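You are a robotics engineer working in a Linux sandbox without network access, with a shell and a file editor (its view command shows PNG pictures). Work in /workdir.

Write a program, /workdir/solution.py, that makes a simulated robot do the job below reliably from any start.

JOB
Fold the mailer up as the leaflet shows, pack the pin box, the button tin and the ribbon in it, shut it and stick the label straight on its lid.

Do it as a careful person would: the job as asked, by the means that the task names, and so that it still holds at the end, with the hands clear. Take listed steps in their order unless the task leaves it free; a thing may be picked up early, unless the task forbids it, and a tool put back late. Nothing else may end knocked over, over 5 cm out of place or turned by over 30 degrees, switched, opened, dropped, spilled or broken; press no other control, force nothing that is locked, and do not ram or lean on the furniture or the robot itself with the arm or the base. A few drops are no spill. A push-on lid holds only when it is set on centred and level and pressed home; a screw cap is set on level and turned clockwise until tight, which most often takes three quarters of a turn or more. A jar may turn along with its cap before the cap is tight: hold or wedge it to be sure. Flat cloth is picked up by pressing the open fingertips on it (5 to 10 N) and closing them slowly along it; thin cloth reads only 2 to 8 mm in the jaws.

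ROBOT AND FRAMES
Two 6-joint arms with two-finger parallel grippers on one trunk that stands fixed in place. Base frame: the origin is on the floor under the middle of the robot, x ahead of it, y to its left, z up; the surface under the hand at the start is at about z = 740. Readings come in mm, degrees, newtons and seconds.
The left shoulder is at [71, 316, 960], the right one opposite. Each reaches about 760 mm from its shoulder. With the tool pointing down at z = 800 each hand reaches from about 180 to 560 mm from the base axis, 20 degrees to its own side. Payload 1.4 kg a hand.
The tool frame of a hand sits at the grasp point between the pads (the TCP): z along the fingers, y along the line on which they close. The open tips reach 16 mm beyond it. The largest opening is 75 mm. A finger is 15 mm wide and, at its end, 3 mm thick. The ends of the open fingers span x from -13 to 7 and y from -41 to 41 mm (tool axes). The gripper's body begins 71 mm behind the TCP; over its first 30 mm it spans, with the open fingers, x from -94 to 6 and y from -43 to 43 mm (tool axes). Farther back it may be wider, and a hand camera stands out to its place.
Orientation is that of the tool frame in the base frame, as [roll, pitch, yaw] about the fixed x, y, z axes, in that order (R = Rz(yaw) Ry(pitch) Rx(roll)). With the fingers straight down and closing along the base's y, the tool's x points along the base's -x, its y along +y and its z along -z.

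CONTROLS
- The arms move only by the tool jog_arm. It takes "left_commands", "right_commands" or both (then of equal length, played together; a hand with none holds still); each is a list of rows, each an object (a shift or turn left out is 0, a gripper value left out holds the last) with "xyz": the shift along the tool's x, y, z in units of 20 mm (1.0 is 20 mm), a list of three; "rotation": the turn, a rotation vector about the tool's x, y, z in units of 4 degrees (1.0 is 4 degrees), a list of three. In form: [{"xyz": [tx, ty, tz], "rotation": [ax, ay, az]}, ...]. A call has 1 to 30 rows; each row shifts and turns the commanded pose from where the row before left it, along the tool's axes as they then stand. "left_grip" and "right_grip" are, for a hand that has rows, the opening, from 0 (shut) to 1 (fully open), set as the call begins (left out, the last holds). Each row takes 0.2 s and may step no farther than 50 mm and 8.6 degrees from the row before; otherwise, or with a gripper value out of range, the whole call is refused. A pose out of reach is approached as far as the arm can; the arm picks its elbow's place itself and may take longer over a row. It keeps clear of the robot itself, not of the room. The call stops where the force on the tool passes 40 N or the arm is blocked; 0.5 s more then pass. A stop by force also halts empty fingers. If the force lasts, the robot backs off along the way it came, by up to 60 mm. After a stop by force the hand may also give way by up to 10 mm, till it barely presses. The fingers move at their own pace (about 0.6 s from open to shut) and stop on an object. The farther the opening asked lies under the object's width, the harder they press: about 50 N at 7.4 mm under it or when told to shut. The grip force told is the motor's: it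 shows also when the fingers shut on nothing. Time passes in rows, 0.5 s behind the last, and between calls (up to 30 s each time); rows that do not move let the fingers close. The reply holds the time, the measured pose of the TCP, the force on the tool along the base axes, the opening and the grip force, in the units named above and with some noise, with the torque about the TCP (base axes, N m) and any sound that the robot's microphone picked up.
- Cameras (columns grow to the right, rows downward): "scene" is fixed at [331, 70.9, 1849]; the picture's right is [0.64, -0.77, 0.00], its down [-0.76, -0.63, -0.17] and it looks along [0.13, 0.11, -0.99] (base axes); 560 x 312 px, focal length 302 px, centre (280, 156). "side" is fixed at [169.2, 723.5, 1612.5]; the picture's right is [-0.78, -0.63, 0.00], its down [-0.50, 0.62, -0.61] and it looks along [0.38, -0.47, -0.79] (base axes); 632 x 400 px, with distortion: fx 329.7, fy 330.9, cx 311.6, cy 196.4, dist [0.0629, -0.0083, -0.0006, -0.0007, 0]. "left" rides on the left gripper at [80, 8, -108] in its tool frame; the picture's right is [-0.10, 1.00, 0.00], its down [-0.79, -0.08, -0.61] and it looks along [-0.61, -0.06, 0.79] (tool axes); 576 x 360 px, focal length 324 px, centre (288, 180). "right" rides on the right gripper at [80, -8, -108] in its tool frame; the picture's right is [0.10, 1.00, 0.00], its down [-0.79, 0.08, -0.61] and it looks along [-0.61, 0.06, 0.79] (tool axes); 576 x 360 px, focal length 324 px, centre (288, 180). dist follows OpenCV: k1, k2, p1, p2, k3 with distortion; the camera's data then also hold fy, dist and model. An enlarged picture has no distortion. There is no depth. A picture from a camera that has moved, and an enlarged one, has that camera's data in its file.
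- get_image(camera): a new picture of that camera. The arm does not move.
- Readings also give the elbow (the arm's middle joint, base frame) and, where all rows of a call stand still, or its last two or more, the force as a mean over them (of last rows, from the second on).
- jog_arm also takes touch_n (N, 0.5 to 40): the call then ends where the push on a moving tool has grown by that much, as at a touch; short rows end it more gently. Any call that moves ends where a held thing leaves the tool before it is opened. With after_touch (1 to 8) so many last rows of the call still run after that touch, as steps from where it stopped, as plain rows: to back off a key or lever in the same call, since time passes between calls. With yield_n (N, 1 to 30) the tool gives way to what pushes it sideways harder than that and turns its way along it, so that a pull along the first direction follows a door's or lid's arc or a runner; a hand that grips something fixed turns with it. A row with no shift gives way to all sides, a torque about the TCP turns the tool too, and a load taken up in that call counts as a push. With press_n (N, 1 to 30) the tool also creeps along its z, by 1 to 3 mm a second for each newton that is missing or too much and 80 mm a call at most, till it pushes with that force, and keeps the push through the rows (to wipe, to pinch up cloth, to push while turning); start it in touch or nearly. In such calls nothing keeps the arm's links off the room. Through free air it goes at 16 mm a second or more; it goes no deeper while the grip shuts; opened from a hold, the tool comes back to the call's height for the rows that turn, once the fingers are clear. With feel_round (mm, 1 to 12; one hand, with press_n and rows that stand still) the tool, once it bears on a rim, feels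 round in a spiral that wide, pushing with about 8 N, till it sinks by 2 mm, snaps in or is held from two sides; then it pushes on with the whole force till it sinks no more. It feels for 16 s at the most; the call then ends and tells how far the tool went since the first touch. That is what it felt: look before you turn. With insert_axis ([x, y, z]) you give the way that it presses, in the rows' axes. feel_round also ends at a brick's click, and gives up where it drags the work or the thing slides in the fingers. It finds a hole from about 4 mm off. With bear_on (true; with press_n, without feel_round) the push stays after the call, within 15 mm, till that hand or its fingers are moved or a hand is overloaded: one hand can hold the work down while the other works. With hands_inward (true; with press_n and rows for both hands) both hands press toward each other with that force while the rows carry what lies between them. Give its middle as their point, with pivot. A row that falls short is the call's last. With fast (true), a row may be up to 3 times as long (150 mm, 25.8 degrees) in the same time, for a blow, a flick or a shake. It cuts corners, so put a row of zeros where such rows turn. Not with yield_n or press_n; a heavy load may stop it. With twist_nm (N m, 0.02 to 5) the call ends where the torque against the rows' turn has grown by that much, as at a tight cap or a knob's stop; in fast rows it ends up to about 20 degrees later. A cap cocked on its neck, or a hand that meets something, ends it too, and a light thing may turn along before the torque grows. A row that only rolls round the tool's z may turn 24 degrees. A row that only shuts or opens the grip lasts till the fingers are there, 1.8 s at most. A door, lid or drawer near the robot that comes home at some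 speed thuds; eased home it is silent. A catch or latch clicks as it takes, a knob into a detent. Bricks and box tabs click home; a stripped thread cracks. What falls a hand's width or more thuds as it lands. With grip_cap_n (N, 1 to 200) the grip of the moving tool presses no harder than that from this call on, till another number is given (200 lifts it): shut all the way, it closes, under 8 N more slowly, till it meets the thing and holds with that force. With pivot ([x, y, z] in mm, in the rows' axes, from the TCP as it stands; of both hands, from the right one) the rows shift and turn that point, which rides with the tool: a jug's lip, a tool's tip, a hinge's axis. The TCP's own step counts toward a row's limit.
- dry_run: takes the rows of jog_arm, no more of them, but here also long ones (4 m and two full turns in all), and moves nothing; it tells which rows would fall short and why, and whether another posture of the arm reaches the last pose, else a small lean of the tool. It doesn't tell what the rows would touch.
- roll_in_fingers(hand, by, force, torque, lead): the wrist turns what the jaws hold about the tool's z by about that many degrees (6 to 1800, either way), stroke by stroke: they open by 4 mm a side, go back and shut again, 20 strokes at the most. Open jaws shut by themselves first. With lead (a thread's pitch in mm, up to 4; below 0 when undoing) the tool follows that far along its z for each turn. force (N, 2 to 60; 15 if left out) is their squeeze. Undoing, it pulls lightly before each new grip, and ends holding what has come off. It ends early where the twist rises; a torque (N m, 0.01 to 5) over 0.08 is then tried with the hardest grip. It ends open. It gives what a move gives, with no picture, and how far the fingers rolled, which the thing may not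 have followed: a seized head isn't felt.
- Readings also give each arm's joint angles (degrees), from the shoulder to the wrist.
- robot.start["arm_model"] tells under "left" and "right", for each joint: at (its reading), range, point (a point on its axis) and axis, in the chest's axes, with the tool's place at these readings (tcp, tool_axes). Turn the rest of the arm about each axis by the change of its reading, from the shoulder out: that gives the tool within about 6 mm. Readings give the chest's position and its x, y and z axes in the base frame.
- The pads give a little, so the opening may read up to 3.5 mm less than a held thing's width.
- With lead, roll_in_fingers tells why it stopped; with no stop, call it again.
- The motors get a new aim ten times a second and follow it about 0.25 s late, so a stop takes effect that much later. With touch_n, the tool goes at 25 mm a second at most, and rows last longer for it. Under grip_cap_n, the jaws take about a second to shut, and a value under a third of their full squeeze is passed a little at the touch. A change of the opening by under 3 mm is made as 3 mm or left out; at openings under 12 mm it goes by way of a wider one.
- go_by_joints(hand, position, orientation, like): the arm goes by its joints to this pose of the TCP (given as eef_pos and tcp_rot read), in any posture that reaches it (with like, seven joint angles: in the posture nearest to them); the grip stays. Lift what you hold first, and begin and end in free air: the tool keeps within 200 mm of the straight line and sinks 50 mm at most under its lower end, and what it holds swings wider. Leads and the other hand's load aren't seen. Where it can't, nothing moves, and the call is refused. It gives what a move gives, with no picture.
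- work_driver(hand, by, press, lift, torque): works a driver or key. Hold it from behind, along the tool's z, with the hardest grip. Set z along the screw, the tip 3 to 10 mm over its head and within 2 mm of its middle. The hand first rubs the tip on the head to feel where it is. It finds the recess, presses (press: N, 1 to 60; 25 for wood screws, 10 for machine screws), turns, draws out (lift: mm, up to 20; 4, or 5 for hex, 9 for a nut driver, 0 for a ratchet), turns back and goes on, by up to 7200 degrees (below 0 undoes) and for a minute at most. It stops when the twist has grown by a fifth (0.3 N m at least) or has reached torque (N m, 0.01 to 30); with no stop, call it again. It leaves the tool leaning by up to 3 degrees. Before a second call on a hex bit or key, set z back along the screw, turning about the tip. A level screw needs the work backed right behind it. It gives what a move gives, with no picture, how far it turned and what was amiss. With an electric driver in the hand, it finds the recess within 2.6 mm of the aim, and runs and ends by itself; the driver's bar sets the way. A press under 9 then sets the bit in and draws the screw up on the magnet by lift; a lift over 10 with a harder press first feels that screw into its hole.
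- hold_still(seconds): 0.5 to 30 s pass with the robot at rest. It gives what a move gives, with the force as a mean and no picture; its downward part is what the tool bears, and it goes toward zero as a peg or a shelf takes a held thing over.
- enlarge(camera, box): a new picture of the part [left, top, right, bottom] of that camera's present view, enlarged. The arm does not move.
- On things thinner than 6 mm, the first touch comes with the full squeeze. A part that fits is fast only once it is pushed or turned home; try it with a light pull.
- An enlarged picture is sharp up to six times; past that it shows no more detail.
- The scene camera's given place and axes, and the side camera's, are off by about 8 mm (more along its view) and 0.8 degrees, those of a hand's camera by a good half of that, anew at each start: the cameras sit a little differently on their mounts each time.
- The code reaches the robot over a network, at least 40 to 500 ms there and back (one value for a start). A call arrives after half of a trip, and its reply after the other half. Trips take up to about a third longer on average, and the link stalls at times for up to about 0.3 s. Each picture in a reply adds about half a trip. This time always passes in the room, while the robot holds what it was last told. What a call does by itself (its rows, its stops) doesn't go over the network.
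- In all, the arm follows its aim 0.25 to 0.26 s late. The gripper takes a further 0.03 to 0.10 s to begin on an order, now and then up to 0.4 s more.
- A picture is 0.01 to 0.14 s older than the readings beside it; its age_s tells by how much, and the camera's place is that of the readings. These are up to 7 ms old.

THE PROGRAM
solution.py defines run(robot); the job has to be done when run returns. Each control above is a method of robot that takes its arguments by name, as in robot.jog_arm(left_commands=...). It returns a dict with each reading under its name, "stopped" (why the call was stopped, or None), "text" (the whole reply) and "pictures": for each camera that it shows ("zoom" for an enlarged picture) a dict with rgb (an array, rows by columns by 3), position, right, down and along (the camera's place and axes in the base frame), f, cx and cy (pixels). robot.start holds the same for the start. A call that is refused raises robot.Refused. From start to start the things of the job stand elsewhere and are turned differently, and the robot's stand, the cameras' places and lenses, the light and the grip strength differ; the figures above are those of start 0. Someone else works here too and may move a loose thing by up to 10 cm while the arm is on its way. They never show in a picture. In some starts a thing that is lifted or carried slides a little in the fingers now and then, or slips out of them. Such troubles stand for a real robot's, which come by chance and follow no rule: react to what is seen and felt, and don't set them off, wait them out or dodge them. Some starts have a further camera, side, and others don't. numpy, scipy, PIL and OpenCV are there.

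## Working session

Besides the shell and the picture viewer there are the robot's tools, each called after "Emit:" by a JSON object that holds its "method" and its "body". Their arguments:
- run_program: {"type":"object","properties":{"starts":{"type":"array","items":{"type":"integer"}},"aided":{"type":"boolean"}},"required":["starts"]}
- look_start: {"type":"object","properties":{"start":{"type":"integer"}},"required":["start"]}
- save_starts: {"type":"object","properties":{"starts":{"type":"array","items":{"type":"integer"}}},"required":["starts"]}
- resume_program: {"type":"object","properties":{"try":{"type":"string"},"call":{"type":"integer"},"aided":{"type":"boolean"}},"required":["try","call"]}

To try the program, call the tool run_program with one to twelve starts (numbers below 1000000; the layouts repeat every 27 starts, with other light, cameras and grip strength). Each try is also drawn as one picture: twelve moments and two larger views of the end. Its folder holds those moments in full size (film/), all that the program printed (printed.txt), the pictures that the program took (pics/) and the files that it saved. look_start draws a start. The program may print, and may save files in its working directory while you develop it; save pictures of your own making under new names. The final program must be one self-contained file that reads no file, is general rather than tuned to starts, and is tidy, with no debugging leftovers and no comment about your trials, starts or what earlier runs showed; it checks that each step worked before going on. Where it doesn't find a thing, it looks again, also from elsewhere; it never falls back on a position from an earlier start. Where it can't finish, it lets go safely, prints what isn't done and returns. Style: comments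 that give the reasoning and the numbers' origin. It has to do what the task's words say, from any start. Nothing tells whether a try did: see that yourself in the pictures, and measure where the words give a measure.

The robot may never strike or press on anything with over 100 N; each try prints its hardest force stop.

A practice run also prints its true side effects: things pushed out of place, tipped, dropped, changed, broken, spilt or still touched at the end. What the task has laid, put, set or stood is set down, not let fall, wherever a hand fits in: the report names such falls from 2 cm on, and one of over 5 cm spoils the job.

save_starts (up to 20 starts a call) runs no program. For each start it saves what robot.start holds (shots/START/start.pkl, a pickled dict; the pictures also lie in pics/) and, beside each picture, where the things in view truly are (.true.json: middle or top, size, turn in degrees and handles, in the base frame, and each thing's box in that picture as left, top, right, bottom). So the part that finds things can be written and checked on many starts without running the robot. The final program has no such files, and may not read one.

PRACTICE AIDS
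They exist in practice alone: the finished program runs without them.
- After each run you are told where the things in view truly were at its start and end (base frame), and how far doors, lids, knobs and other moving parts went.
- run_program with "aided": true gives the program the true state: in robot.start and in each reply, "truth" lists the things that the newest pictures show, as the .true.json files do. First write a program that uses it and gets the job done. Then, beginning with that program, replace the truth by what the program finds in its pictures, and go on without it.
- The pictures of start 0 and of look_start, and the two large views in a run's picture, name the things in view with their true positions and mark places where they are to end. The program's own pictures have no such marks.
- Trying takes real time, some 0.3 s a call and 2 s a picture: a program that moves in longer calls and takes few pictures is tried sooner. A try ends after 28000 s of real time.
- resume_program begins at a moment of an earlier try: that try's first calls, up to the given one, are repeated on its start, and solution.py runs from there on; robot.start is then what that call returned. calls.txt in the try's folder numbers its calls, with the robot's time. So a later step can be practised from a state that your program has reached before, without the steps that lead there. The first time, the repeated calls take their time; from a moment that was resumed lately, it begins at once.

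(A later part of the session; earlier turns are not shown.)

```bash
cd /workdir && wc -l src/*.py && cat exp.py && cat src/base.py src/arm.py
```

```text
   223 src/arm.py
   169 src/base.py
    65 src/box.py
   116 src/cal.py
   117 src/dev.py
    96 src/find.py
   134 src/fit.py
   396 src/fold.py
   140 src/label.py
   140 src/lid.py
    40 src/main.py
   170 src/move.py
   163 src/pack.py
    94 src/plan.py
   220 src/see.py
    67 src/shape.py
   454 src/work.py
  2804 total
STOP = None
import contextlib
import copy
import functools
import itertools
import re

import numpy as np
import cv2
from scipy import ndimage
from scipy.optimize import least_squares
from scipy.spatial import cKDTree
from scipy.spatial.transform import Rotation as Rot

X, Y, Z = np.eye(3)


class Trouble(Exception):
    """A step that could not be done; the text says which."""


class Moved(Trouble):
    """A thing is no longer where it was seen, and has not been touched."""


# ---------------------------------------------------------------------------------------------- geometry

def vec(*a):
    return np.array(a, float)


def unit(a):
    a = np.asarray(a, float)
    return a / np.linalg.norm(a)


def sin(deg):
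    return np.sin(np.radians(deg))


def cos(deg):
    return np.cos(np.radians(deg))


def way(deg):
    return vec(cos(deg), sin(deg), 0)


def heading(v):
    return np.degrees(np.arctan2(v[1], v[0]))


def wrap(deg, period=360):
    return (deg + period / 2) % period - period / 2


def turn(axis, deg):
    return cv2.Rodrigues(unit(axis) * np.radians(deg))[0]


def rotvec(R):
    return Rot.from_matrix(R).as_rotvec()


def pose(p, R=np.eye(3)):
    T = np.eye(4)
    T[:3, :3], T[:3, 3] = R, p
    return T


def nudge(x):
    """A small pose change from six numbers: mm and a rotation vector in degrees."""
    return pose(x[:3], cv2.Rodrigues(np.radians(x[3:6]))[0])


def inv(T):
    return pose(-T[:3, :3].T @ T[:3, 3], T[:3, :3].T)


def apply(T, pts):
    return np.asarray(pts, float) @ T[:3, :3].T + T[:3, 3]


def shifted(T, by):
    return pose(T[:3, 3] + by, T[:3, :3])


def about(point, axis, deg):
    R = turn(axis, deg)
    return pose(point - R @ np.asarray(point, float), R)


def axes(z, x=None, y=None):
    """Tool axes with the fingers along z, and x or y as near as can be to the given one."""
    z = unit(z)
    x = np.cross(y, z) if x is None else np.asarray(x, float)
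    x = unit(x - z * (z @ x))
    return np.column_stack([x, np.cross(z, x), z])


def between(A, B, t):
    R = A[:3, :3] @ cv2.Rodrigues(t * rotvec(A[:3, :3].T @ B[:3, :3]))[0]
    return pose(A[:3, 3] + t * (B[:3, 3] - A[:3, 3]), R)


def gap(A, B):
    return np.linalg.norm(A[:3, 3] - B[:3, 3]), np.degrees(np.linalg.norm(rotvec(A[:3, :3].T @ B[:3, :3])))


def cross(a, b):
    """np.cross for rows of three, without its overhead."""
    return a[..., [1, 2, 0]] * b[..., [2, 0, 1]] - a[..., [2, 0, 1]] * b[..., [1, 2, 0]]


class Chain:
    """The arm's six joints, from robot.start["arm_model"] (its third entry is a dummy)."""
    REAL = [0, 1, 3, 4, 5, 6]
    # Rough masses (kg) of upper arm, forearm, the two wrist links and the gripper of an arm this size.
    MASS = np.triu(np.tile([1.2, 1.0, 0.45, 0.35, 0.6], (6, 1)), -1)

    def __init__(self, model, chest):
        self.q0 = np.array(model['at'])[self.REAL]
        self.axis = np.array([unit(a) for a in np.array(model['axis'])[self.REAL]])
        self.point = np.array(model['point'])[self.REAL] + chest
        self.lo, self.hi = np.array(model['range'])[self.REAL].T
        self.tool = pose(np.array(model['tcp']) + chest, Rot.from_matrix(np.array(model['tool_axes']).T).as_matrix())
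        self.K = np.array([[[0, -a[2], a[1]], [a[2], 0, -a[0]], [-a[1], a[0], 0]] for a in self.axis])
        self.KK = self.K @ self.K

    def joints(self, q):
        """Tool pose, and each joint's axis and point, at these angles."""
        a = np.radians(q - self.q0)[:, None, None]
        Rs = np.eye(3) + np.sin(a) * self.K + (1 - np.cos(a)) * self.KK
        R, t, ax, pt = np.eye(3), np.zeros(3), [], []
        for Ri, w, p in zip(Rs, self.axis, self.point):
            ax.append(R @ w)
            pt.append(R @ p + t)
            R = R @ Ri
            t = pt[-1] - R @ p
        return pose(t, R) @ self.tool, np.array(ax), np.array(pt)

    def fk(self, q):
        return self.joints(q)[0]

    def weight(self, q):
        """Torque of the arm's own weight on each joint (N m)."""
        T, ax, pt = self.joints(q)
        middles = np.vstack([(pt[1:4] + pt[2:5]) / 2, pt[5], apply(T, [-44, 0, -90])])
        lever = self.MASS @ middles - self.MASS.sum(1)[:, None] * pt
        return 9.81e-3 * (cross(lever, -Z) * ax).sum(1)

    def ik(self, T, q, lever=200):
        """Joint angles for T near q, and what is left of the error (mm; a turn counts at this lever)."""
        q, last = np.array(q, float), np.inf
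        for i in range(40):
            F, ax, pt = self.joints(q)
            e = np.r_[T[:3, 3] - F[:3, 3], lever * cv2.Rodrigues(T[:3, :3] @ F[:3, :3].T)[0].ravel()]
            left = np.linalg.norm(e)
            if left < 0.05 or (i > 8 and left > 0.995 * last):
                break
            last = left
            J = np.vstack([cross(ax, F[:3, 3] - pt).T, lever * ax.T])
            damp = lever ** 2 / 400 * np.eye(6)
            dq = np.degrees(np.linalg.solve(J.T @ J + damp, J.T @ e))
            pinned = ((q <= self.lo) & (dq < 0)) | ((q >= self.hi) & (dq > 0))
            if pinned.any():
                J[:, pinned] = 0
                dq = np.degrees(np.linalg.solve(J.T @ J + damp, J.T @ e))
            q = np.clip(q + dq * min(1, 25 / (np.abs(dq).max() + 1e-9)), self.lo, self.hi)
        return q, left


# ---------------------------------------------------------------------------------------------- the arms

TIP = 16.0                                      # the fingertips lie this far beyond the TCP
FLEX = vec(0, 0.05, 0.05, 0.75, 0.55, 0)        # degrees that each joint sags, unseen by its motor, per N m of weight
GIVE = vec(0.06, 0.06, 0.06, 0.42, 0.42, 0.42)  # the same per N m of push, from pressing a fingertip on the table
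STICK = vec(0.28, 0.65, 0.45, 0.38, 0.40, 0.45)  # degrees by which friction lets each joint trail its aim
STIFF = vec(80, 80, 80, 10, 10, 10)             # N m per radian between a joint and its aim


class Arm:
    """One arm. Poses are those of the point between the fingertips, where it truly is (see calibrate)."""

    def __init__(self, name, start):
        self.name = name
        self.side = 1 if name == 'right' else -1
        self.chain = Chain(start['arm_model'][name], np.array(start['chest position']))
        self.offset = np.zeros(6)               # error of each motor's zero, degrees
        self.base = np.eye(4)                   # error of the place where it is bolted on
        self.read(start)
        self.mount = inv(self.reading) @ Picture(start['pictures'][name]).T
        self.grip = 1.0
        self.load = 0                           # how far beyond the fingertips the middle of a carried thing lies
        self.contact = np.zeros(3)              # where the hand pushes, from between the fingertips in tool axes
        self.resync()

    def read(self, reply):
        n = self.name
        self.reading = pose(reply[n + '_eef_pos'], Rot.from_euler('xyz', reply[n + '_tcp_rot'], degrees=True).as_matrix())
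        self.q = self.chain.ik(self.reading, np.array(reply[n + '_joint angles'])[Chain.REAL])[0]
        self.force = np.array(reply.get(n + '_mean force', reply[n + '_force']))
        self.width = reply[n + '_width']

    def resync(self):
        """The robot takes its present pose as its aim at the start and after a stop."""
        self.sent, self.aim_q, self.lead = self.reading.copy(), self.q.copy(), np.zeros(6)
        self.wanted = self.q.copy()
        self.push = np.zeros(3)                 # force that the fingertips are to put on what they touch, N

    def corrected(self, errors):
        """Offset, mount and base with these errors, six for each."""
        shoulder = pose(self.chain.point[0])
        return errors[:6], self.mount @ nudge(errors[6:12]), shoulder @ nudge(errors[12:]) @ inv(shoulder)

    def bend(self, q):
        return self.offset + FLEX * self.chain.weight(q)

    def tool(self, q):
        return self.base @ self.chain.fk(q + self.bend(q))

    def tips(self, q):
        return self.tool(q) @ pose(TIP * Z)

    @property
    def torque(self):
        """What the joints put on the things touched, from how far they trail their aims (N m)."""
        return STIFF * np.radians(self.wanted - self.q)

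    @property
    def felt(self):
        """The force that the fingertip puts on what it touches. The joints with the least friction count most."""
        T, ax, pt = self.chain.joints(self.q)
        doubt = STIFF * np.radians(STICK)
        return np.linalg.lstsq(cross(ax, apply(T, TIP * Z + self.contact) - pt) / 1000 / doubt[:, None], self.torque / doubt, rcond=None)[0]

    @property
    def now(self):
        return self.tips(self.q - GIVE * self.torque)

    @property
    def aim(self):
        return self.tips(self.aim_q)

    def follow(self, T, q, lever=200):
        """Motor angles near q that put the fingertips at T, and the error left."""
        true, left = self.chain.ik(inv(self.base) @ T @ pose(-TIP * Z), q + self.bend(q), lever)
        return true - self.bend(true - self.offset), left

    def solve(self, T):
        """As follow, but from any posture; joints at their very ends count as error."""
        best = None
        for seed in [self.aim_q] + [vec(self.aim_q[0], 30, 85, 35, 90, roll) for roll in (0, 85, -85)]:
            q, left = self.follow(T, seed)
            left += max(0, 1.5 - self.room(q))
            if best is None or left < best[1]:
                best = q, left
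            if left < 0.5:
                break
        return best

    def watching(self, target, place):
        """Motor angles that bring the camera near place and show it the target clear of the fingers, 15 degrees off its axis."""
        def misses(q):
            camera = self.tool(q) @ self.mount
            return np.r_[camera[:3, 3] - place, 2000 * (unit(apply(inv(camera), target)) - vec(0, -sin(15), cos(15))), 0.05 * q]
        return least_squares(misses, vec(-30, 0, 95, 70, 55, -70), bounds=(self.chain.lo + 6, self.chain.hi - 6), max_nfev=25).x

    def room(self, q):
        return np.min(np.r_[q - self.chain.lo, self.chain.hi - q])

    def slack(self, q):
        """About how many mm the hand can go on before a joint ends or the elbow is straight, which it is at 15 degrees."""
        return min(2 * self.room(q) - 3, 0.021 * (q[2] - 15) ** 2 - 4)

    def row(self, q, fast=False):
        """The jog row toward q. Each joint is aimed ahead by its friction, in the way that it last moved."""
        if len(q) > 6:
            q, self.push = q[:6], q[6:]
        self.lead = np.clip(self.lead + 6 * (q - self.aim_q), -STICK, STICK)
        self.aim_q = q
        return self.send(fast)

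    def strained(self, q, push, contact):
        """The angles to aim the soft joints at, so that they stand at q and push with that force."""
        T, ax, pt = self.chain.joints(q)
        return q + cross(ax, apply(T, TIP * Z + contact) - pt) @ push / 1000 * (np.degrees(1 / STIFF) + GIVE)

    def force_for(self, shift):
        """By how much the push has to grow to shift a free fingertip that far."""
        T, ax, pt = self.chain.joints(self.q)
        J = cross(ax, apply(T, TIP * Z + self.contact) - pt)
        return np.linalg.solve(J.T / STIFF @ J / 1000, shift)

    def send(self, fast=False):
        self.wanted = self.strained(self.aim_q, self.push, self.contact)
        T = self.chain.fk(np.clip(self.wanted + self.lead, self.chain.lo + 0.3, self.chain.hi - 0.3))
        d, a = gap(self.sent, T)
        T = between(self.sent, T, min(1, (3 if fast else 1) / max(d / 49.5, a / 8.5, 0.1)))
        D, self.sent = inv(self.sent) @ T, T
        return {'xyz': (D[:3, 3] / 20).tolist(), 'rotation': (np.degrees(rotvec(D[:3, :3])) / 4).tolist()}


class Body:
    """Both arms and the cameras."""

    def __init__(self, robot):
        self.robot = robot
        self.left, self.right = Arm('left', robot.start), Arm('right', robot.start)
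        self.arms = (self.left, self.right)
        self.overhead = Picture(robot.start['pictures']['scene']).T
        self.heard = ''

    def other(self, arm):
        return self.left if arm is self.right else self.right

    def take(self, reply):
        for arm in self.arms:
            arm.read(reply)
        self.heard += ''.join(line for line in reply['text'].splitlines() if line.startswith('heard'))
        return reply

    def play(self, paths, **options):
        """Run the paths {arm: motor angles} together.

        Card that springs out of the jaws stops a call, and so may the jolt when it gives under a push; then go on."""
        n, first, jolts = max(map(len, paths.values())), 0, 0
        while first < n:
            args, last = dict(options), min(n, first + 30)
            for arm, path in paths.items():
                args[arm.name + '_commands'] = [arm.row(path[min(i, len(path) - 1)], options.get('fast')) for i in range(first, last)]
                args[arm.name + '_grip'] = arm.grip
            reply = self.take(self.robot.jog_arm(**args))
            stop = re.search(r'row (\d+) \((\w+) hand\): the (held thing|force)', reply['text'])
            jolts += bool(stop) and stop[3] == 'force'
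            if stop and (stop[3] != 'force' or jolts < 3 and np.linalg.norm(getattr(self, stop[2]).push) > 10):
                self.anchor(*self.arms)
                paths = {arm: paths.get(arm, [arm.aim_q]) for arm in self.arms}
                last, n = first + int(stop[1]) - 1, n + 2
            elif reply['stopped'] or 'out of reach' in reply['text']:
                self.anchor(*self.arms)
                for arm in self.arms:
                    arm.resync()
                raise Trouble('an arm was stopped on its way')
            first = last

    def anchor(self, *arms):
        """After a stop the robot aims at wherever it was just then. Rows are relative, so give it a known aim."""
        for arm in arms:
            arm.sent = arm.reading
            self.take(self.robot.go_by_joints(hand=arm.name, position=arm.sent[:3, 3].tolist(), like=np.insert(arm.q, 2, 0).tolist(),
                                              orientation=Rot.from_matrix(arm.sent[:3, :3]).as_euler('xyz', degrees=True).tolist()))

    def wait(self, seconds=0.5):
        self.take(self.robot.hold_still(seconds=seconds))

    def settle(self, *arms, within=0.8):
        """In free air: work off what friction has left between the fingertips and their aim."""
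        for _ in range(5):
            off = [arm for arm in arms if gap(arm.now, arm.aim)[0] > within]
            if not off:
                return
            for arm in off:
                miss = arm.aim_q - arm.q
                back = (miss * arm.lead < 0) & (np.abs(miss) > 0.07)
                arm.lead = np.clip(np.where(back, 0.8 * STICK * np.sign(miss), arm.lead + miss), -2.5, 2.5)
            self.take(self.robot.jog_arm(**{arm.name + '_commands': [arm.send(), {}] for arm in off}))

    def eye(self, camera):
        arm = getattr(self, camera, None)
        return arm.tool(arm.q) @ arm.mount if arm else self.overhead

    def look(self, camera, box=None):
        """A new picture, with the calibrated place of its camera."""
        arm = getattr(self, camera, None)
        if box is None:
            pic = Picture(self.robot.get_image(camera=camera)['pictures'][camera])
        else:
            pic = Picture(self.robot.enlarge(camera=camera, box=[int(round(b)) for b in box])['pictures']['zoom'])
        if arm:
            pic.q = arm.q.copy()
        pic.T = self.eye(camera)
        pic.doubts = vec(2, 2, 2, 0.5, 0.5, 0.5) if arm else np.full(6, 1e-3)     # mm and degrees that the camera may be off
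        return pic

    def close_up(self, camera, pts, margin=30):
        """An enlarged picture of these points and that many mm around them."""
        pic = Picture(self.robot.start['pictures'][camera])
        pic.T = self.eye(camera)
        px, pad = pic.pixels(pts), margin * pic.f / np.linalg.norm(pts.mean(0) - pic.T[:3, 3])
        half = pic.size * np.clip(((np.ptp(px, axis=0) / 2 + pad) / pic.size).max(), 1 / 12, 1 / 2)
        middle = np.clip((px.min(0) + px.max(0)) / 2, half, pic.size - half)
        return self.look(camera, np.r_[middle - half, middle + half])
```

```bash
cd /workdir && cat src/plan.py src/work.py
```

```text
# ---------------------------------------------------------------------------------------------- keeping clear

class Thing:
    """A block, or a round thing, that stands at the pose T of its foot. The arms keep berth mm away from it."""

    def __init__(self, T, size, berth=10):
        self.T, self.size, self.berth = T, vec(*size), berth
        half = np.maximum(self.size / 2 + berth - 10, 1)
        grid = np.array(list(itertools.product(*[np.linspace(-1, 1, min(int(h / 7) + 2, 15)) for h in half])))
        grid = grid[np.abs(grid).max(1) == 1]
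        if size[0] == size[1]:
            grid[:, :2] /= np.maximum(1, np.linalg.norm(grid[:, :2], axis=1, keepdims=True))
        self.points = apply(T, grid * half + self.size / 2 * Z)


class Space:
    """What one arm has to keep clear of: things {name: points}, the mailer and the other arm.

    Its fingers, but nothing else of it, may meet what is named in touch."""

    def __init__(self, things, mailer, ground, span, touch, other):
        self.ground, self.span, self.other = ground, span, other
        self.things = np.vstack([np.empty((0, 3))] + [pts for name, pts in things.items() if name not in touch])
        # Card that lies flat counts as table.
        self.card, self.touched = (pts[pts[:, 2] > TABLE + 5] for pts in map(mailer.points, (set(PANELS) - set(touch), set(PANELS) & set(touch))))
        self.touched = np.vstack([self.touched] + [pts for name, pts in things.items() if name in touch])

    def margins(self, shape):
        """Room to spare in mm, beyond what the errors of each kind of obstacle call for."""
        pts, radii = shape.points()
        behind = (shape.T[:3, 3] - pts) @ shape.T[:3, 2]
        out = {'trunk': shape.from_trunk() - 3, 'table': (pts[:, 2] - radii - self.ground + np.interp(behind, [0, 70], [12, -3])).min(),
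               'walls': (np.minimum(pts[:, 1] - self.span[0], self.span[1] - pts[:, 1]) - radii).min() + 40}
        if self.other:
            out['arm'] = shape.from_arm(self.other) - 8
        if len(self.things):
            out['things'] = min(shape.from_fingers(self.things).min(), shape.from_rest(self.things).min()) - 10
        if len(self.card):
            out['card'] = min(shape.from_fingers(self.card).min() - 1, shape.from_rest(self.card).min() - 4)
        if len(self.touched):
            out['touched'] = shape.from_rest(self.touched).min() - 2
        return out

    def route(self, arm, goal, *widths):
        """Motor angles from the arm's aim to the goal: two random trees are grown till they meet, then cut short."""
        start, rng = arm.aim_q, np.random.default_rng(0)

        def spare_at(q):
            return min(self.margins(Shape(arm, q, widths[int(sweep(q - start) > sweep(q - goal))])).values())

        ends = [(q, min(spare_at(q), WIDE_BERTH) - 2) for q in (start, goal)]

        def free(a, b):
            n = int(sweep(b - a) / 12) + 1
            for i in rng.permutation(n):
                q = a + (b - a) * (i + 1) / n
                if spare_at(q) < min([WIDE_BERTH] + [spare + 0.08 * sweep(q - end) for end, spare in ends]):
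                    return False
            return True

        trees, way = ([[start]], [[goal]]), [start, goal] if free(start, goal) else None
        for attempt in range(1500):
            if way:
                break
            mine, theirs = trees[attempt % 2], trees[1 - attempt % 2]
            # Less of the second and third joints lifts the hand, and above the work there is mostly room.
            wish = start + (goal - start) * rng.uniform() + rng.normal(vec(0, -12, -8, 0, 0, 0), vec(20, 15, 20, 25, 25, 30))
            wish = np.clip(wish, arm.chain.lo + 4, arm.chain.hi - 4)
            branch = min(mine, key=lambda b: sweep(wish - b[-1]))
            q = branch[-1] + (wish - branch[-1]) * min(1, rng.uniform(30, 160) / sweep(wish - branch[-1]))
            if free(branch[-1], q):
                mine.append(branch + [q])
                link = min(theirs, key=lambda b: sweep(q - b[-1]))
                if free(q, link[-1]):
                    way = (mine[-1] + link[::-1])[::-1 if attempt % 2 else 1]
        if not way:
            raise Trouble(f'the {arm.name} arm finds no clear way')
        rows, i = [], 0
        while i < len(way) - 1:
            j = next(j for j in range(len(way) - 1, i, -1) if j == i + 1 or free(way[i], way[j]))
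            n = int(max(sweep(way[j] - way[i]) / 36, np.abs(way[j] - way[i])[[0, 3, 4, 5]].sum() / 9)) + 1
            rows += list(np.linspace(way[i], way[j], n + 1)[1:])
            i = j
        return rows


WIDE_BERTH = 20


def sweep(dq):
    """About how far the hand moves, in mm, when the joints turn by dq."""
    return np.linalg.norm(dq * vec(7, 7, 6, 4.5, 3.3, 2.2))


# ---------------------------------------------------------------------------------------------- strokes
# A stroke is written for the mailer's right side, in its frame, and mirrored for the left. Each comes in several
# variants (mostly ways to lean the hand), and the one is taken that the arm reaches with the most room.

def lean(toward, tilt, camera):
    """Tool axes: fingers down, the camera's side at one heading, and then the hand leaned toward another."""
    return turn(way(toward + 90), tilt) @ axes(-Z, x=way(camera))


class Key:
    """One moment of a stroke. The inner face of one fingertip (finger: its side of the tool's y) is at point."""

    def __init__(self, point, R, width, finger=0, push=(0, 0, 0), angles=None):
        self.point, self.R, self.width, self.finger, self.push, self.angles = vec(*point), R, width, finger, vec(*push), angles or {}
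        self.behind = 0                         # how far behind the fingertips the push acts
        self.carried = np.eye(4)                # where the hand has taken the mailer by then

    def moved(self, by, **changes):
        key = copy.copy(self)
        key.__dict__.update(changes, point=self.point + by)
        return key

    def back(self, mm):
        return self.moved(-mm * self.R[:, 2], push=0 * Z)

    def placed(self, M, side):
        """The pose between the fingertips, the push, and where on the tool that acts."""
        M, flip, contact = M @ self.carried, vec(side, 1, 1), self.finger * self.width / 2 * Y
        T = pose(flip * (self.point - self.R @ contact), flip[:, None] * self.R * vec(1, side, 1))
        return M @ T, M[:3, :3] @ (flip * self.push), side * contact - self.behind * Z


class Stroke:
    """A variant of a stroke for one arm. make(**how) gives its keys; cost ranks it among the others."""

    def __init__(self, arm, side, make, how, cost, touch):
        self.arm, self.side, self.make, self.how, self.cost, self.touch = arm, side, make, how, cost, [on_side(name, side) for name in touch]
        self.shapes = []

    def keys(self):
        return self.make(**self.how)

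    def revise(self, **how):
        self.keys = self.make(**self.how | how)


def variants(arms, make, touch, side=None, **ranges):
    """Strokes for all combinations of the ranges {name: {value: cost}}; side is each arm's own unless given."""
    return [Stroke(arm, side or arm.side, make, dict(zip(ranges, values)), sum(r[v] for r, v in zip(ranges.values(), values)), touch)
            for arm in arms for values in itertools.product(*ranges.values())]


def around(best, step, below, above, cost=1.0):
    return {best + i * step: cost * abs(i) ** 1.3 for i in range(-below, above + 1)}


def crowding(spare):
    """Cost of having little room: none from 10 mm on, and steep where the margins are used up."""
    return 0.4 * max(0, 10 - spare) + 2 * max(0, -spare)


SWINGS = (40, -70, -35, 0)
NO_PLAN = (np.inf,)     # a plan is its score, the lower the better, followed by its strokes


def best_of(plans):
    return min(plans, key=lambda plan: plan[0], default=NO_PLAN)


def strokes_of(plan):
    if plan is NO_PLAN:
        raise Trouble('the hands have no room for it')
    note(f'{plan[0]:.1f}', *plan[1:]) #dev
    return plan[1:]


class Bench:
    """The robot, the mailer and the things around it."""

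    def __init__(self, body):
        self.body, self.mailer, self.table = body, Mailer(HANDIEST), None      # where to aim the cameras till it is seen
        self.ground = TABLE + 90                # the hands stay above this till the things on the table have been found
        self.span = (-380, 380)                 # in y; a wall may stand close beyond the trunk and the table, as far as that is seen
        self.things, self.packed = {}, {}       # those that are packed are kept in the mailer's frame
        self.holder = None                      # the stroke of a hand that has the mailer in its jaws

    def supposing(self, M=None, angles=None, **changes):
        """A copy to plan with, in which the mailer stands at M or has these angles."""
        other = copy.copy(self)
        other.__dict__.update(changes, mailer=Mailer(self.mailer.M if M is None else M, self.mailer.angles).folded(angles))
        return other

    def angle(self, name, side=1):
        return self.mailer.angles[on_side(name, side)]

    def expect(self, angles, side=1):
        self.mailer = self.mailer.folded(angles, side)

    def where(self, name):
        """A thing's pose when it was last seen, or None."""
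        return self.mailer.M @ self.packed[name].T if name in self.packed else self.things[name].T if name in self.things else None

    def note_item(self, name, T):
        """An item has been seen at T; None while it is in a hand."""
        self.things.pop(name, None)
        self.packed.pop(name, None)
        if T is not None and on_card(T):
            self.packed[name] = Thing(inv(self.mailer.M) @ T, ITEMS[name], 0)
        elif T is not None:
            self.things[name] = Thing(T, ITEMS[name], 6)
            self.widen(*T[1, 3] + (-100, 100))

    def on_top(self, x, y):
        return cv2.pointPolygonTest(self.table, (x, y), False) > 0

    def widen(self, *ys):
        self.span = min(*self.span, *ys), max(*self.span, *ys)

    def clearance(self):
        """A function that tells how near balls of these radii come to the things on the table, up to 80 mm."""
        things = cKDTree(np.vstack([0 * Z] + [thing.points for thing in self.things.values()]))
        return lambda pts, radii=0: (np.minimum(things.query(pts, distance_upper_bound=80)[0], 80) - radii).min()

    def space(self, mailer, touch=(), other=None):
        packed = {name: apply(mailer.M, thing.points) for name, thing in self.packed.items()}
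        return Space({name: thing.points for name, thing in self.things.items()} | packed, mailer, self.ground, self.span, touch, other)

    # ------------------------------------------------------------------ planning

    def examine(self, stroke, least):
        """Find the stroke's postures and the room that they leave; give up once it is under least."""
        arm, stroke.shapes, spare, q = stroke.arm, [], np.inf, None
        stroke.why = {} #dev
        for key in stroke.keys:
            T, push, contact = key.placed(self.mailer.M, stroke.side)
            q, left = arm.solve(T) if q is None else arm.follow(T, q)
            spare = min(spare, arm.slack(q) - 3 * left)
            why(stroke, reach=arm.slack(q) - 3 * left) #dev
            if spare >= least and np.linalg.norm(push) > 2:
                # The robot checks the posture that it is aimed at, which under a push lies far from the true one.
                aimed = arm.strained(q, push, contact)
                stroke.shapes.append(Shape(arm, aimed - arm.bend(aimed), key.width))
                spare = min(spare, stroke.shapes[-1].from_trunk() - 8, 2 * arm.room(aimed))
                why(stroke, aimtrunk=stroke.shapes[-1].from_trunk() - 8, aim=2 * arm.room(aimed)) #dev
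            if spare >= least:
                stroke.shapes.append(Shape(arm, q, key.width))
                mailer = self.mailer.folded(key.angles, stroke.side).carried(key.carried)
                margins = self.space(mailer, stroke.touch).margins(stroke.shapes[-1])
                spare = min(spare, *margins.values())
                why(stroke, **margins) #dev
            if spare < least:
                break
        return spare

    def ranked(self, strokes, beside, count=1):
        """Plans for the best few of the strokes, while the other arm passes through the shapes beside[arm]."""
        found = []
        for stroke in sorted(strokes, key=lambda stroke: stroke.cost):
            limit = found[count - 1][0] if len(found) >= count else 60
            if stroke.cost >= limit:
                break
            least = max(-6, np.interp(limit - stroke.cost, [0, 4, 52], [10, 0, -20]))      # the inverse of crowding
            spare = self.examine(stroke, least)
            for other in beside.get(stroke.arm, ()):
                if spare >= least:
                    spare = min([shape.from_arm(other) - 8 for shape in stroke.shapes] + [spare])
                    why(stroke, arm=min([shape.from_arm(other) - 8 for shape in stroke.shapes])) #dev
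            if spare >= least:
                found = sorted(found + [(stroke.cost + crowding(spare), stroke)], key=lambda plan: plan[0])
        return found[:count]

    def plan(self, strokes):
        """The best of the strokes, with the other arm at rest."""
        return best_of(self.ranked(strokes, {self.body.other(arm): [Shape(arm, self.lookout(arm), 75)] for arm in self.body.arms}))

    def plan_pair(self, strokes, helpers):
        """One of the strokes, and one of helpers(other arm) to go with it."""
        best = NO_PLAN
        for score, stroke in self.ranked(strokes, {}, 4):
            if score < best[0] - 2:
                other = self.body.other(stroke.arm)
                best = best_of([best] + [(score + extra, stroke, helper) for extra, helper in self.ranked(helpers(other), {other: stroke.shapes})])
        return best

    # ------------------------------------------------------------------ free air

    def travel(self, arm, q, width, load=0):
        """To the posture q, clear of everything known. Empty jaws go to width on the way."""
        arm.load = load
        try:
            other = self.body.other(arm)
            rows = self.space(self.mailer, other=Shape(other, other.aim_q, other.width)).route(arm, q, arm.width, width)
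        finally:
            arm.load = 0
        if load:
            return self.body.play({arm: rows})
        if abs(width - 75 * arm.grip) > 1 and len(rows) > 1:
            self.body.play({arm: rows[:len(rows) // 2]})
            rows = rows[len(rows) // 2:]
        arm.grip = width / 75
        self.body.play({arm: rows}, grip_cap_n=200)

    def approach(self, stroke, load=0):
        """To the stroke's first key."""
        key = stroke.keys[0]
        q, left = stroke.arm.solve(key.placed(self.mailer.M, stroke.side)[0])
        if left > 8:
            raise Trouble(f'the {stroke.arm.name} arm cannot reach its work')
        self.travel(stroke.arm, q, key.width, load)

    def lookout(self, arm):
        """High and to its own side, where an arm hides little from above and its camera sees the walls end on."""
        y = np.clip(0.6 * self.mailer.M[1, 3] - 490 * arm.side, self.span[0] + 20, self.span[1] - 20)
        return arm.watching(apply(self.mailer.M, (0, 30, 50)), vec(290, y, 1040))

    def parks(self, arm, *swings):
        """Postures with the hand drawn in high and swung inward by so many degrees, as far as there is room."""
        postures = [vec(swing, -15, 105, 82, 90, 0) for swing in swings]
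        return [q for q in postures if min(self.space(self.mailer).margins(Shape(arm, q, 75)).values()) > 5]

    def rest(self, *arms):
        for arm in arms:
            q = self.lookout(arm)
            if sweep(q - arm.aim_q) > 45 or arm.grip < 1:
                self.travel(arm, q, 75)

    def back_off(self):
        """After a mishap: end every push, open the jaws a little and draw the hands back, the one that holds last."""
        holder, self.holder = self.holder, None
        for arm in sorted(self.body.arms, key=lambda arm: bool(holder) and arm is holder.arm):
            T, rows = arm.now, [arm.q]
            if T[2, 3] < TABLE + 215:
                for mm in (0, 0, 0, 15, 30, 45, 60):
                    rows.append(arm.follow(shifted(T, mm * unit(Z / 3 - T[:3, 2])), rows[-1], lever=60)[0])
                arm.push = np.zeros(3)
                self.body.play({arm: rows[:3]})
                arm.grip = min(1, (arm.width + 14 * (arm.width > 1)) / 75)
                self.body.play({arm: rows})

    # ------------------------------------------------------------------ looking

    def see(self, cameras, loose=(), others=()):
        """Fit the mailer to new pictures; others are further likely states. Gives how far it was off, and how well it fits."""
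        guesses = [self.mailer.folded(angles) for angles in ({}, *others)]
        pics = [self.body.close_up(camera, np.vstack([guess.points(PANELS) for guess in guesses])) for camera in cameras]
        self.mailer, share = RIM.search(guesses, pics, loose)
        surveyed(self, guesses, loose, pics, share) #dev
        return np.dot(gap(self.mailer.M, guesses[0].M), (1, 2)), share

    def survey(self, loose=(), others=()):
        """Look at the mailer from above and from both sides, till it is where the cameras were aimed."""
        for _ in range(4):
            self.rest(*self.body.arms)
            angles = self.mailer.angles
            off, share = self.see(('scene', 'left', 'right'), loose, others)
            if off < 40 and share > 0.2:
                return
            self.mailer = Mailer(self.mailer.M, angles)
            loose = loose if share > 0.2 else RIM.names[1:]
        raise Trouble('the mailer cannot be made out')

    def hidden(self, T, eye):
        """Does the mailer stand between the eye and a thing at T? Its points lie 8 mm apart."""
        rim = T[:3, 3] + np.array([22 * way(deg) + 12 * Z for deg in range(0, 360, 45)])
        sight = rim + np.arange(0, 250, 4)[:, None, None] * unit(eye - T[:3, 3])
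        return cKDTree(self.mailer.points(PANELS)).query(sight, distance_upper_bound=7)[0].min() < 7

    def overlook(self, arm, T):
        """Bring the hand's camera nearly over T. False if it finds no clear view."""
        space, target = self.space(self.mailer), T[:3, 3]
        for dx, dy, dz in itertools.product((-30, 20, -80, -140, 60), (0, -60, 60), (330, 280)):
            q = arm.watching(target, target + (dx, arm.side * dy, dz))
            camera = arm.tool(q) @ arm.mount
            if unit(apply(inv(camera), target))[2] > cos(22) and not self.hidden(T, camera[:3, 3]) and min(space.margins(Shape(arm, q, 75)).values()) > 15:
                self.make_way(self.body.other(arm), lambda shape: shape.from_arm(Shape(arm, q, 75)) > 30)
                self.travel(arm, q, 75)
                self.body.wait()
                return True
        return False

    def viewpoints(self, T=None):
        """Names of cameras to try, one after the other, with the arms put elsewhere in between; first for a thing at T."""
        if T is None:
            yield 'scene'
        else:
            # Into the mailer a hand sees much better: the walls' shadows and the lamp's glare do not blur the outlines.
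            if not on_card(T) and not self.hidden(T, self.body.overhead[:3, 3]):
                self.uncover(T[:3, 3])
                yield 'scene'
            for arm in sorted(self.body.arms, key=lambda arm: arm.side * T[1, 3]):
                with contextlib.suppress(Trouble):
                    yield from [arm.name] * self.overlook(arm, T)
        for swing in SWINGS:
            for arm in self.body.arms:
                with contextlib.suppress(Trouble):
                    for q in self.parks(arm, swing):
                        self.travel(arm, q, 75)
            self.body.wait()
            yield from ('scene', 'left', 'right')

    def make_way(self, arm, clear):
        """Take the arm aside, unless its shape is clear already."""
        postures = [arm.aim_q, self.lookout(arm)] + self.parks(arm, *SWINGS[::-1])
        q = next((q for q in postures if clear(Shape(arm, q, 75))), arm.aim_q)
        if q is not arm.aim_q:
            self.travel(arm, q, 75)

    def uncover(self, point):
        """Let the scene camera see the point."""
        for arm in self.body.arms:
            self.make_way(arm, lambda shape: not shape.hides(point, self.body.overhead[:3, 3]))

    def standing(self, name, T):
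        """The pose T, at the height of what the thing would lie on there."""
        def over(F, size):
            return (np.abs(apply(inv(F), T[:3, 3])[:2]) < vec(*size[:2]) / 2).all()
        on_board = 'board' not in self.things or over(self.things['board'].T, SIZES['board'])
        height = SIZES['feeder'][2] if name == 'label' else CARD if over(self.mailer.M, (186, 98)) else SIZES['board'][2] * on_board
        return shifted(on_table(*T[:2, 3], heading(T[:, 0])), height * Z)

    def inspect(self, name, camera, T, reach=14, sway=90, expected=True):
        """The thing's pose if a close-up shows it near T and in T's plane, else None."""
        outline = Outline(name, self.body.close_up(camera, T[None, :3, 3], max(SIZES[name]) / 2 + reach + 15), T)
        x, score = outline.refine(np.zeros(3), reach, sway)
        inspected(self, name, camera, outline, x, score) #dev
        return outline.placed(x) if score > outline.surely - EXPECTED * expected else None

    def find(self, name, likely=None):
        """A thing's pose: where it is likely to be, or else anywhere on the table or in the mailer."""
        def places(camera):
            if likely is not None:
                yield likely
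            pic = self.body.look(camera)
            areas = [(self.standing(name, on_table(0, 0, 0)) @ pose(520 * X), (350, 750))]
            for F, reach in [(self.standing(name, self.mailer.M), (70, 35))] * (name in ITEMS) + areas:
                outline = Outline(name, pic, F)
                yield from map(outline.placed, outline.candidates(*reach))

        others = [T for T in map(self.where, set(ITEMS) - {name}) if T is not None]
        for camera in self.viewpoints(likely if likely is None else self.standing(name, likely)):
            for place in places(camera):
                # The outline of one item can be taken for another's.
                if place is likely or all(np.hypot(*(place - T)[:2, 3]) > 25 for T in others):
                    T = self.inspect(name, camera, self.standing(name, place), expected=place is likely)
                    if T is not None:
                        return T
        raise Trouble(f'the {name} is nowhere to be seen')

    def begin(self, stroke, load=0):
        """To the stroke's first key, with the other arm out of the way. Someone may have moved the mailer meanwhile."""
        other, planned = self.body.other(stroke.arm), self.mailer
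        self.rest(other)
        self.approach(stroke, load)
        off, _ = self.see(('scene', other.name))
        self.mailer = Mailer(self.mailer.M, planned.angles)
        if off > 10:
            raise Moved('the mailer was moved')
        self.mailer = planned

    # ------------------------------------------------------------------ at the work

    def rows(self, stroke, keys, mm=15, deg=6, fewest=1):
        """Motor angles and pushes along straight lines through the keys."""
        arm = stroke.arm
        rows, A, q, push = [], arm.aim, arm.aim_q, arm.push
        for key in keys:
            B, next_push, arm.contact = key.placed(self.mailer.M, stroke.side)
            d, a = gap(A, B)
            n = int(max(d / mm, a / deg, np.linalg.norm(next_push - push) / 5, fewest) * 0.999) + 1
            for t in np.arange(1, n + 1) / n:
                q, left = arm.follow(between(A, B, t), q)
                if left > 0.5:
                    q, left = arm.follow(between(A, B, t), q, lever=50)     # at a joint's end the hand leans a little instead
                if left > 8:
                    raise Trouble(f'the {arm.name} arm cannot reach its work')
                rows.append(np.r_[q, push + t * (next_push - push)])
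            A, push = B, next_push
        return rows

    def go(self, stroke, *keys, mm=15, deg=6, squeeze=0, **options):
        """Through the keys in steps of that size, with the jaws as the first has them."""
        rows = self.rows(stroke, keys, mm, deg)
        stroke.arm.grip = max(0, keys[0].width - squeeze) / 75
        self.body.play({stroke.arm: rows}, **options)

    def poise(self, stroke, *keys, **options):
        """As go, but ending in free air and as exactly as the joints allow."""
        self.go(stroke, *keys, **options)
        self.body.settle(stroke.arm)

    def pinch(self, stroke, key):
        """Shut the jaws on card, which they read as 2 to 2.6 mm."""
        self.go(stroke, key, key, key, squeeze=CARD)
        if not 1 < stroke.arm.width < 6:
            raise Trouble(f'the {stroke.arm.name} jaws missed the card')

    def insist(self, stroke, *keys, within=3, **options):
        """As go, against card that pushes back: at each key the push grows till the fingertip is there. True if it is."""
        extra = np.zeros(3)
        for key in keys:
            for _ in range(6):
                self.go(stroke, *[key.moved(0, push=key.push + extra)] * 2, mm=8, **options)
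                frame = self.mailer.M[:3, :3] * vec(stroke.side, 1, 1)
                miss = (key.point - self.fingertip(stroke, key.finger)) * vec(0, 1, 1)
                if np.linalg.norm(miss) < within:
                    break
                extra += 0.8 * stroke.arm.force_for(frame @ miss) @ frame
                extra /= max(1, np.linalg.norm(extra) / 8)
            peek(self, f'{_} {key.point} {key.push + extra}', stroke, key.finger) #dev
            if np.linalg.norm(miss) > 3 * within:
                return False
        return True

    def fingertip(self, stroke, finger=0):
        """Where a fingertip is, in the stroke's own frame."""
        p = apply(stroke.arm.now, stroke.side * finger * stroke.arm.width / 2 * Y)
        return apply(inv(self.mailer.M), p) * vec(stroke.side, 1, 1)

    def follow_holder(self):
        """The mailer goes where the hand that holds it goes."""
        held, now = self.holder.keys[3].placed(np.eye(4), self.holder.side)[0], self.holder.arm.now
        yaw = heading((now @ inv(held))[:, 1]) - 90
        self.mailer = Mailer(on_table(*(now[:3, 3] - turn(Z, yaw) @ held[:3, 3])[:2], yaw), self.mailer.angles)

    @contextlib.contextmanager
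    def gripped(self, stroke):
        """One hand holds a panel meanwhile. The stroke's keys: above, around it, shut, and pressing down."""
        above, around_it, shut, upright = stroke.keys[:4]
        self.begin(stroke)
        self.poise(stroke, around_it)
        self.pinch(stroke, shut)
        self.holder = stroke
        self.go(stroke, upright, squeeze=CARD)
        self.expect(upright.angles)
        self.follow_holder()
        yield
        self.follow_holder()
        self.go(stroke, stroke.keys[2], squeeze=CARD)
        self.go(stroke, *[stroke.keys[1]] * 2, stroke.keys[0])
        self.holder = None
        self.expect(stroke.keys[0].angles)

    @contextlib.contextmanager
    def pressed(self, *strokes):
        """One hand or both press the mailer down meanwhile. A stroke's keys: above, near, in touch, and pressing."""
        for stroke, start in zip(strokes, (self.begin, self.approach)):
            start(stroke)
            self.poise(stroke, stroke.keys[1])
            self.go(stroke, *stroke.keys[2:4], mm=4)
        yield
        self.body.play({stroke.arm: self.rows(stroke, stroke.keys[2::-1]) for stroke in strokes})
```

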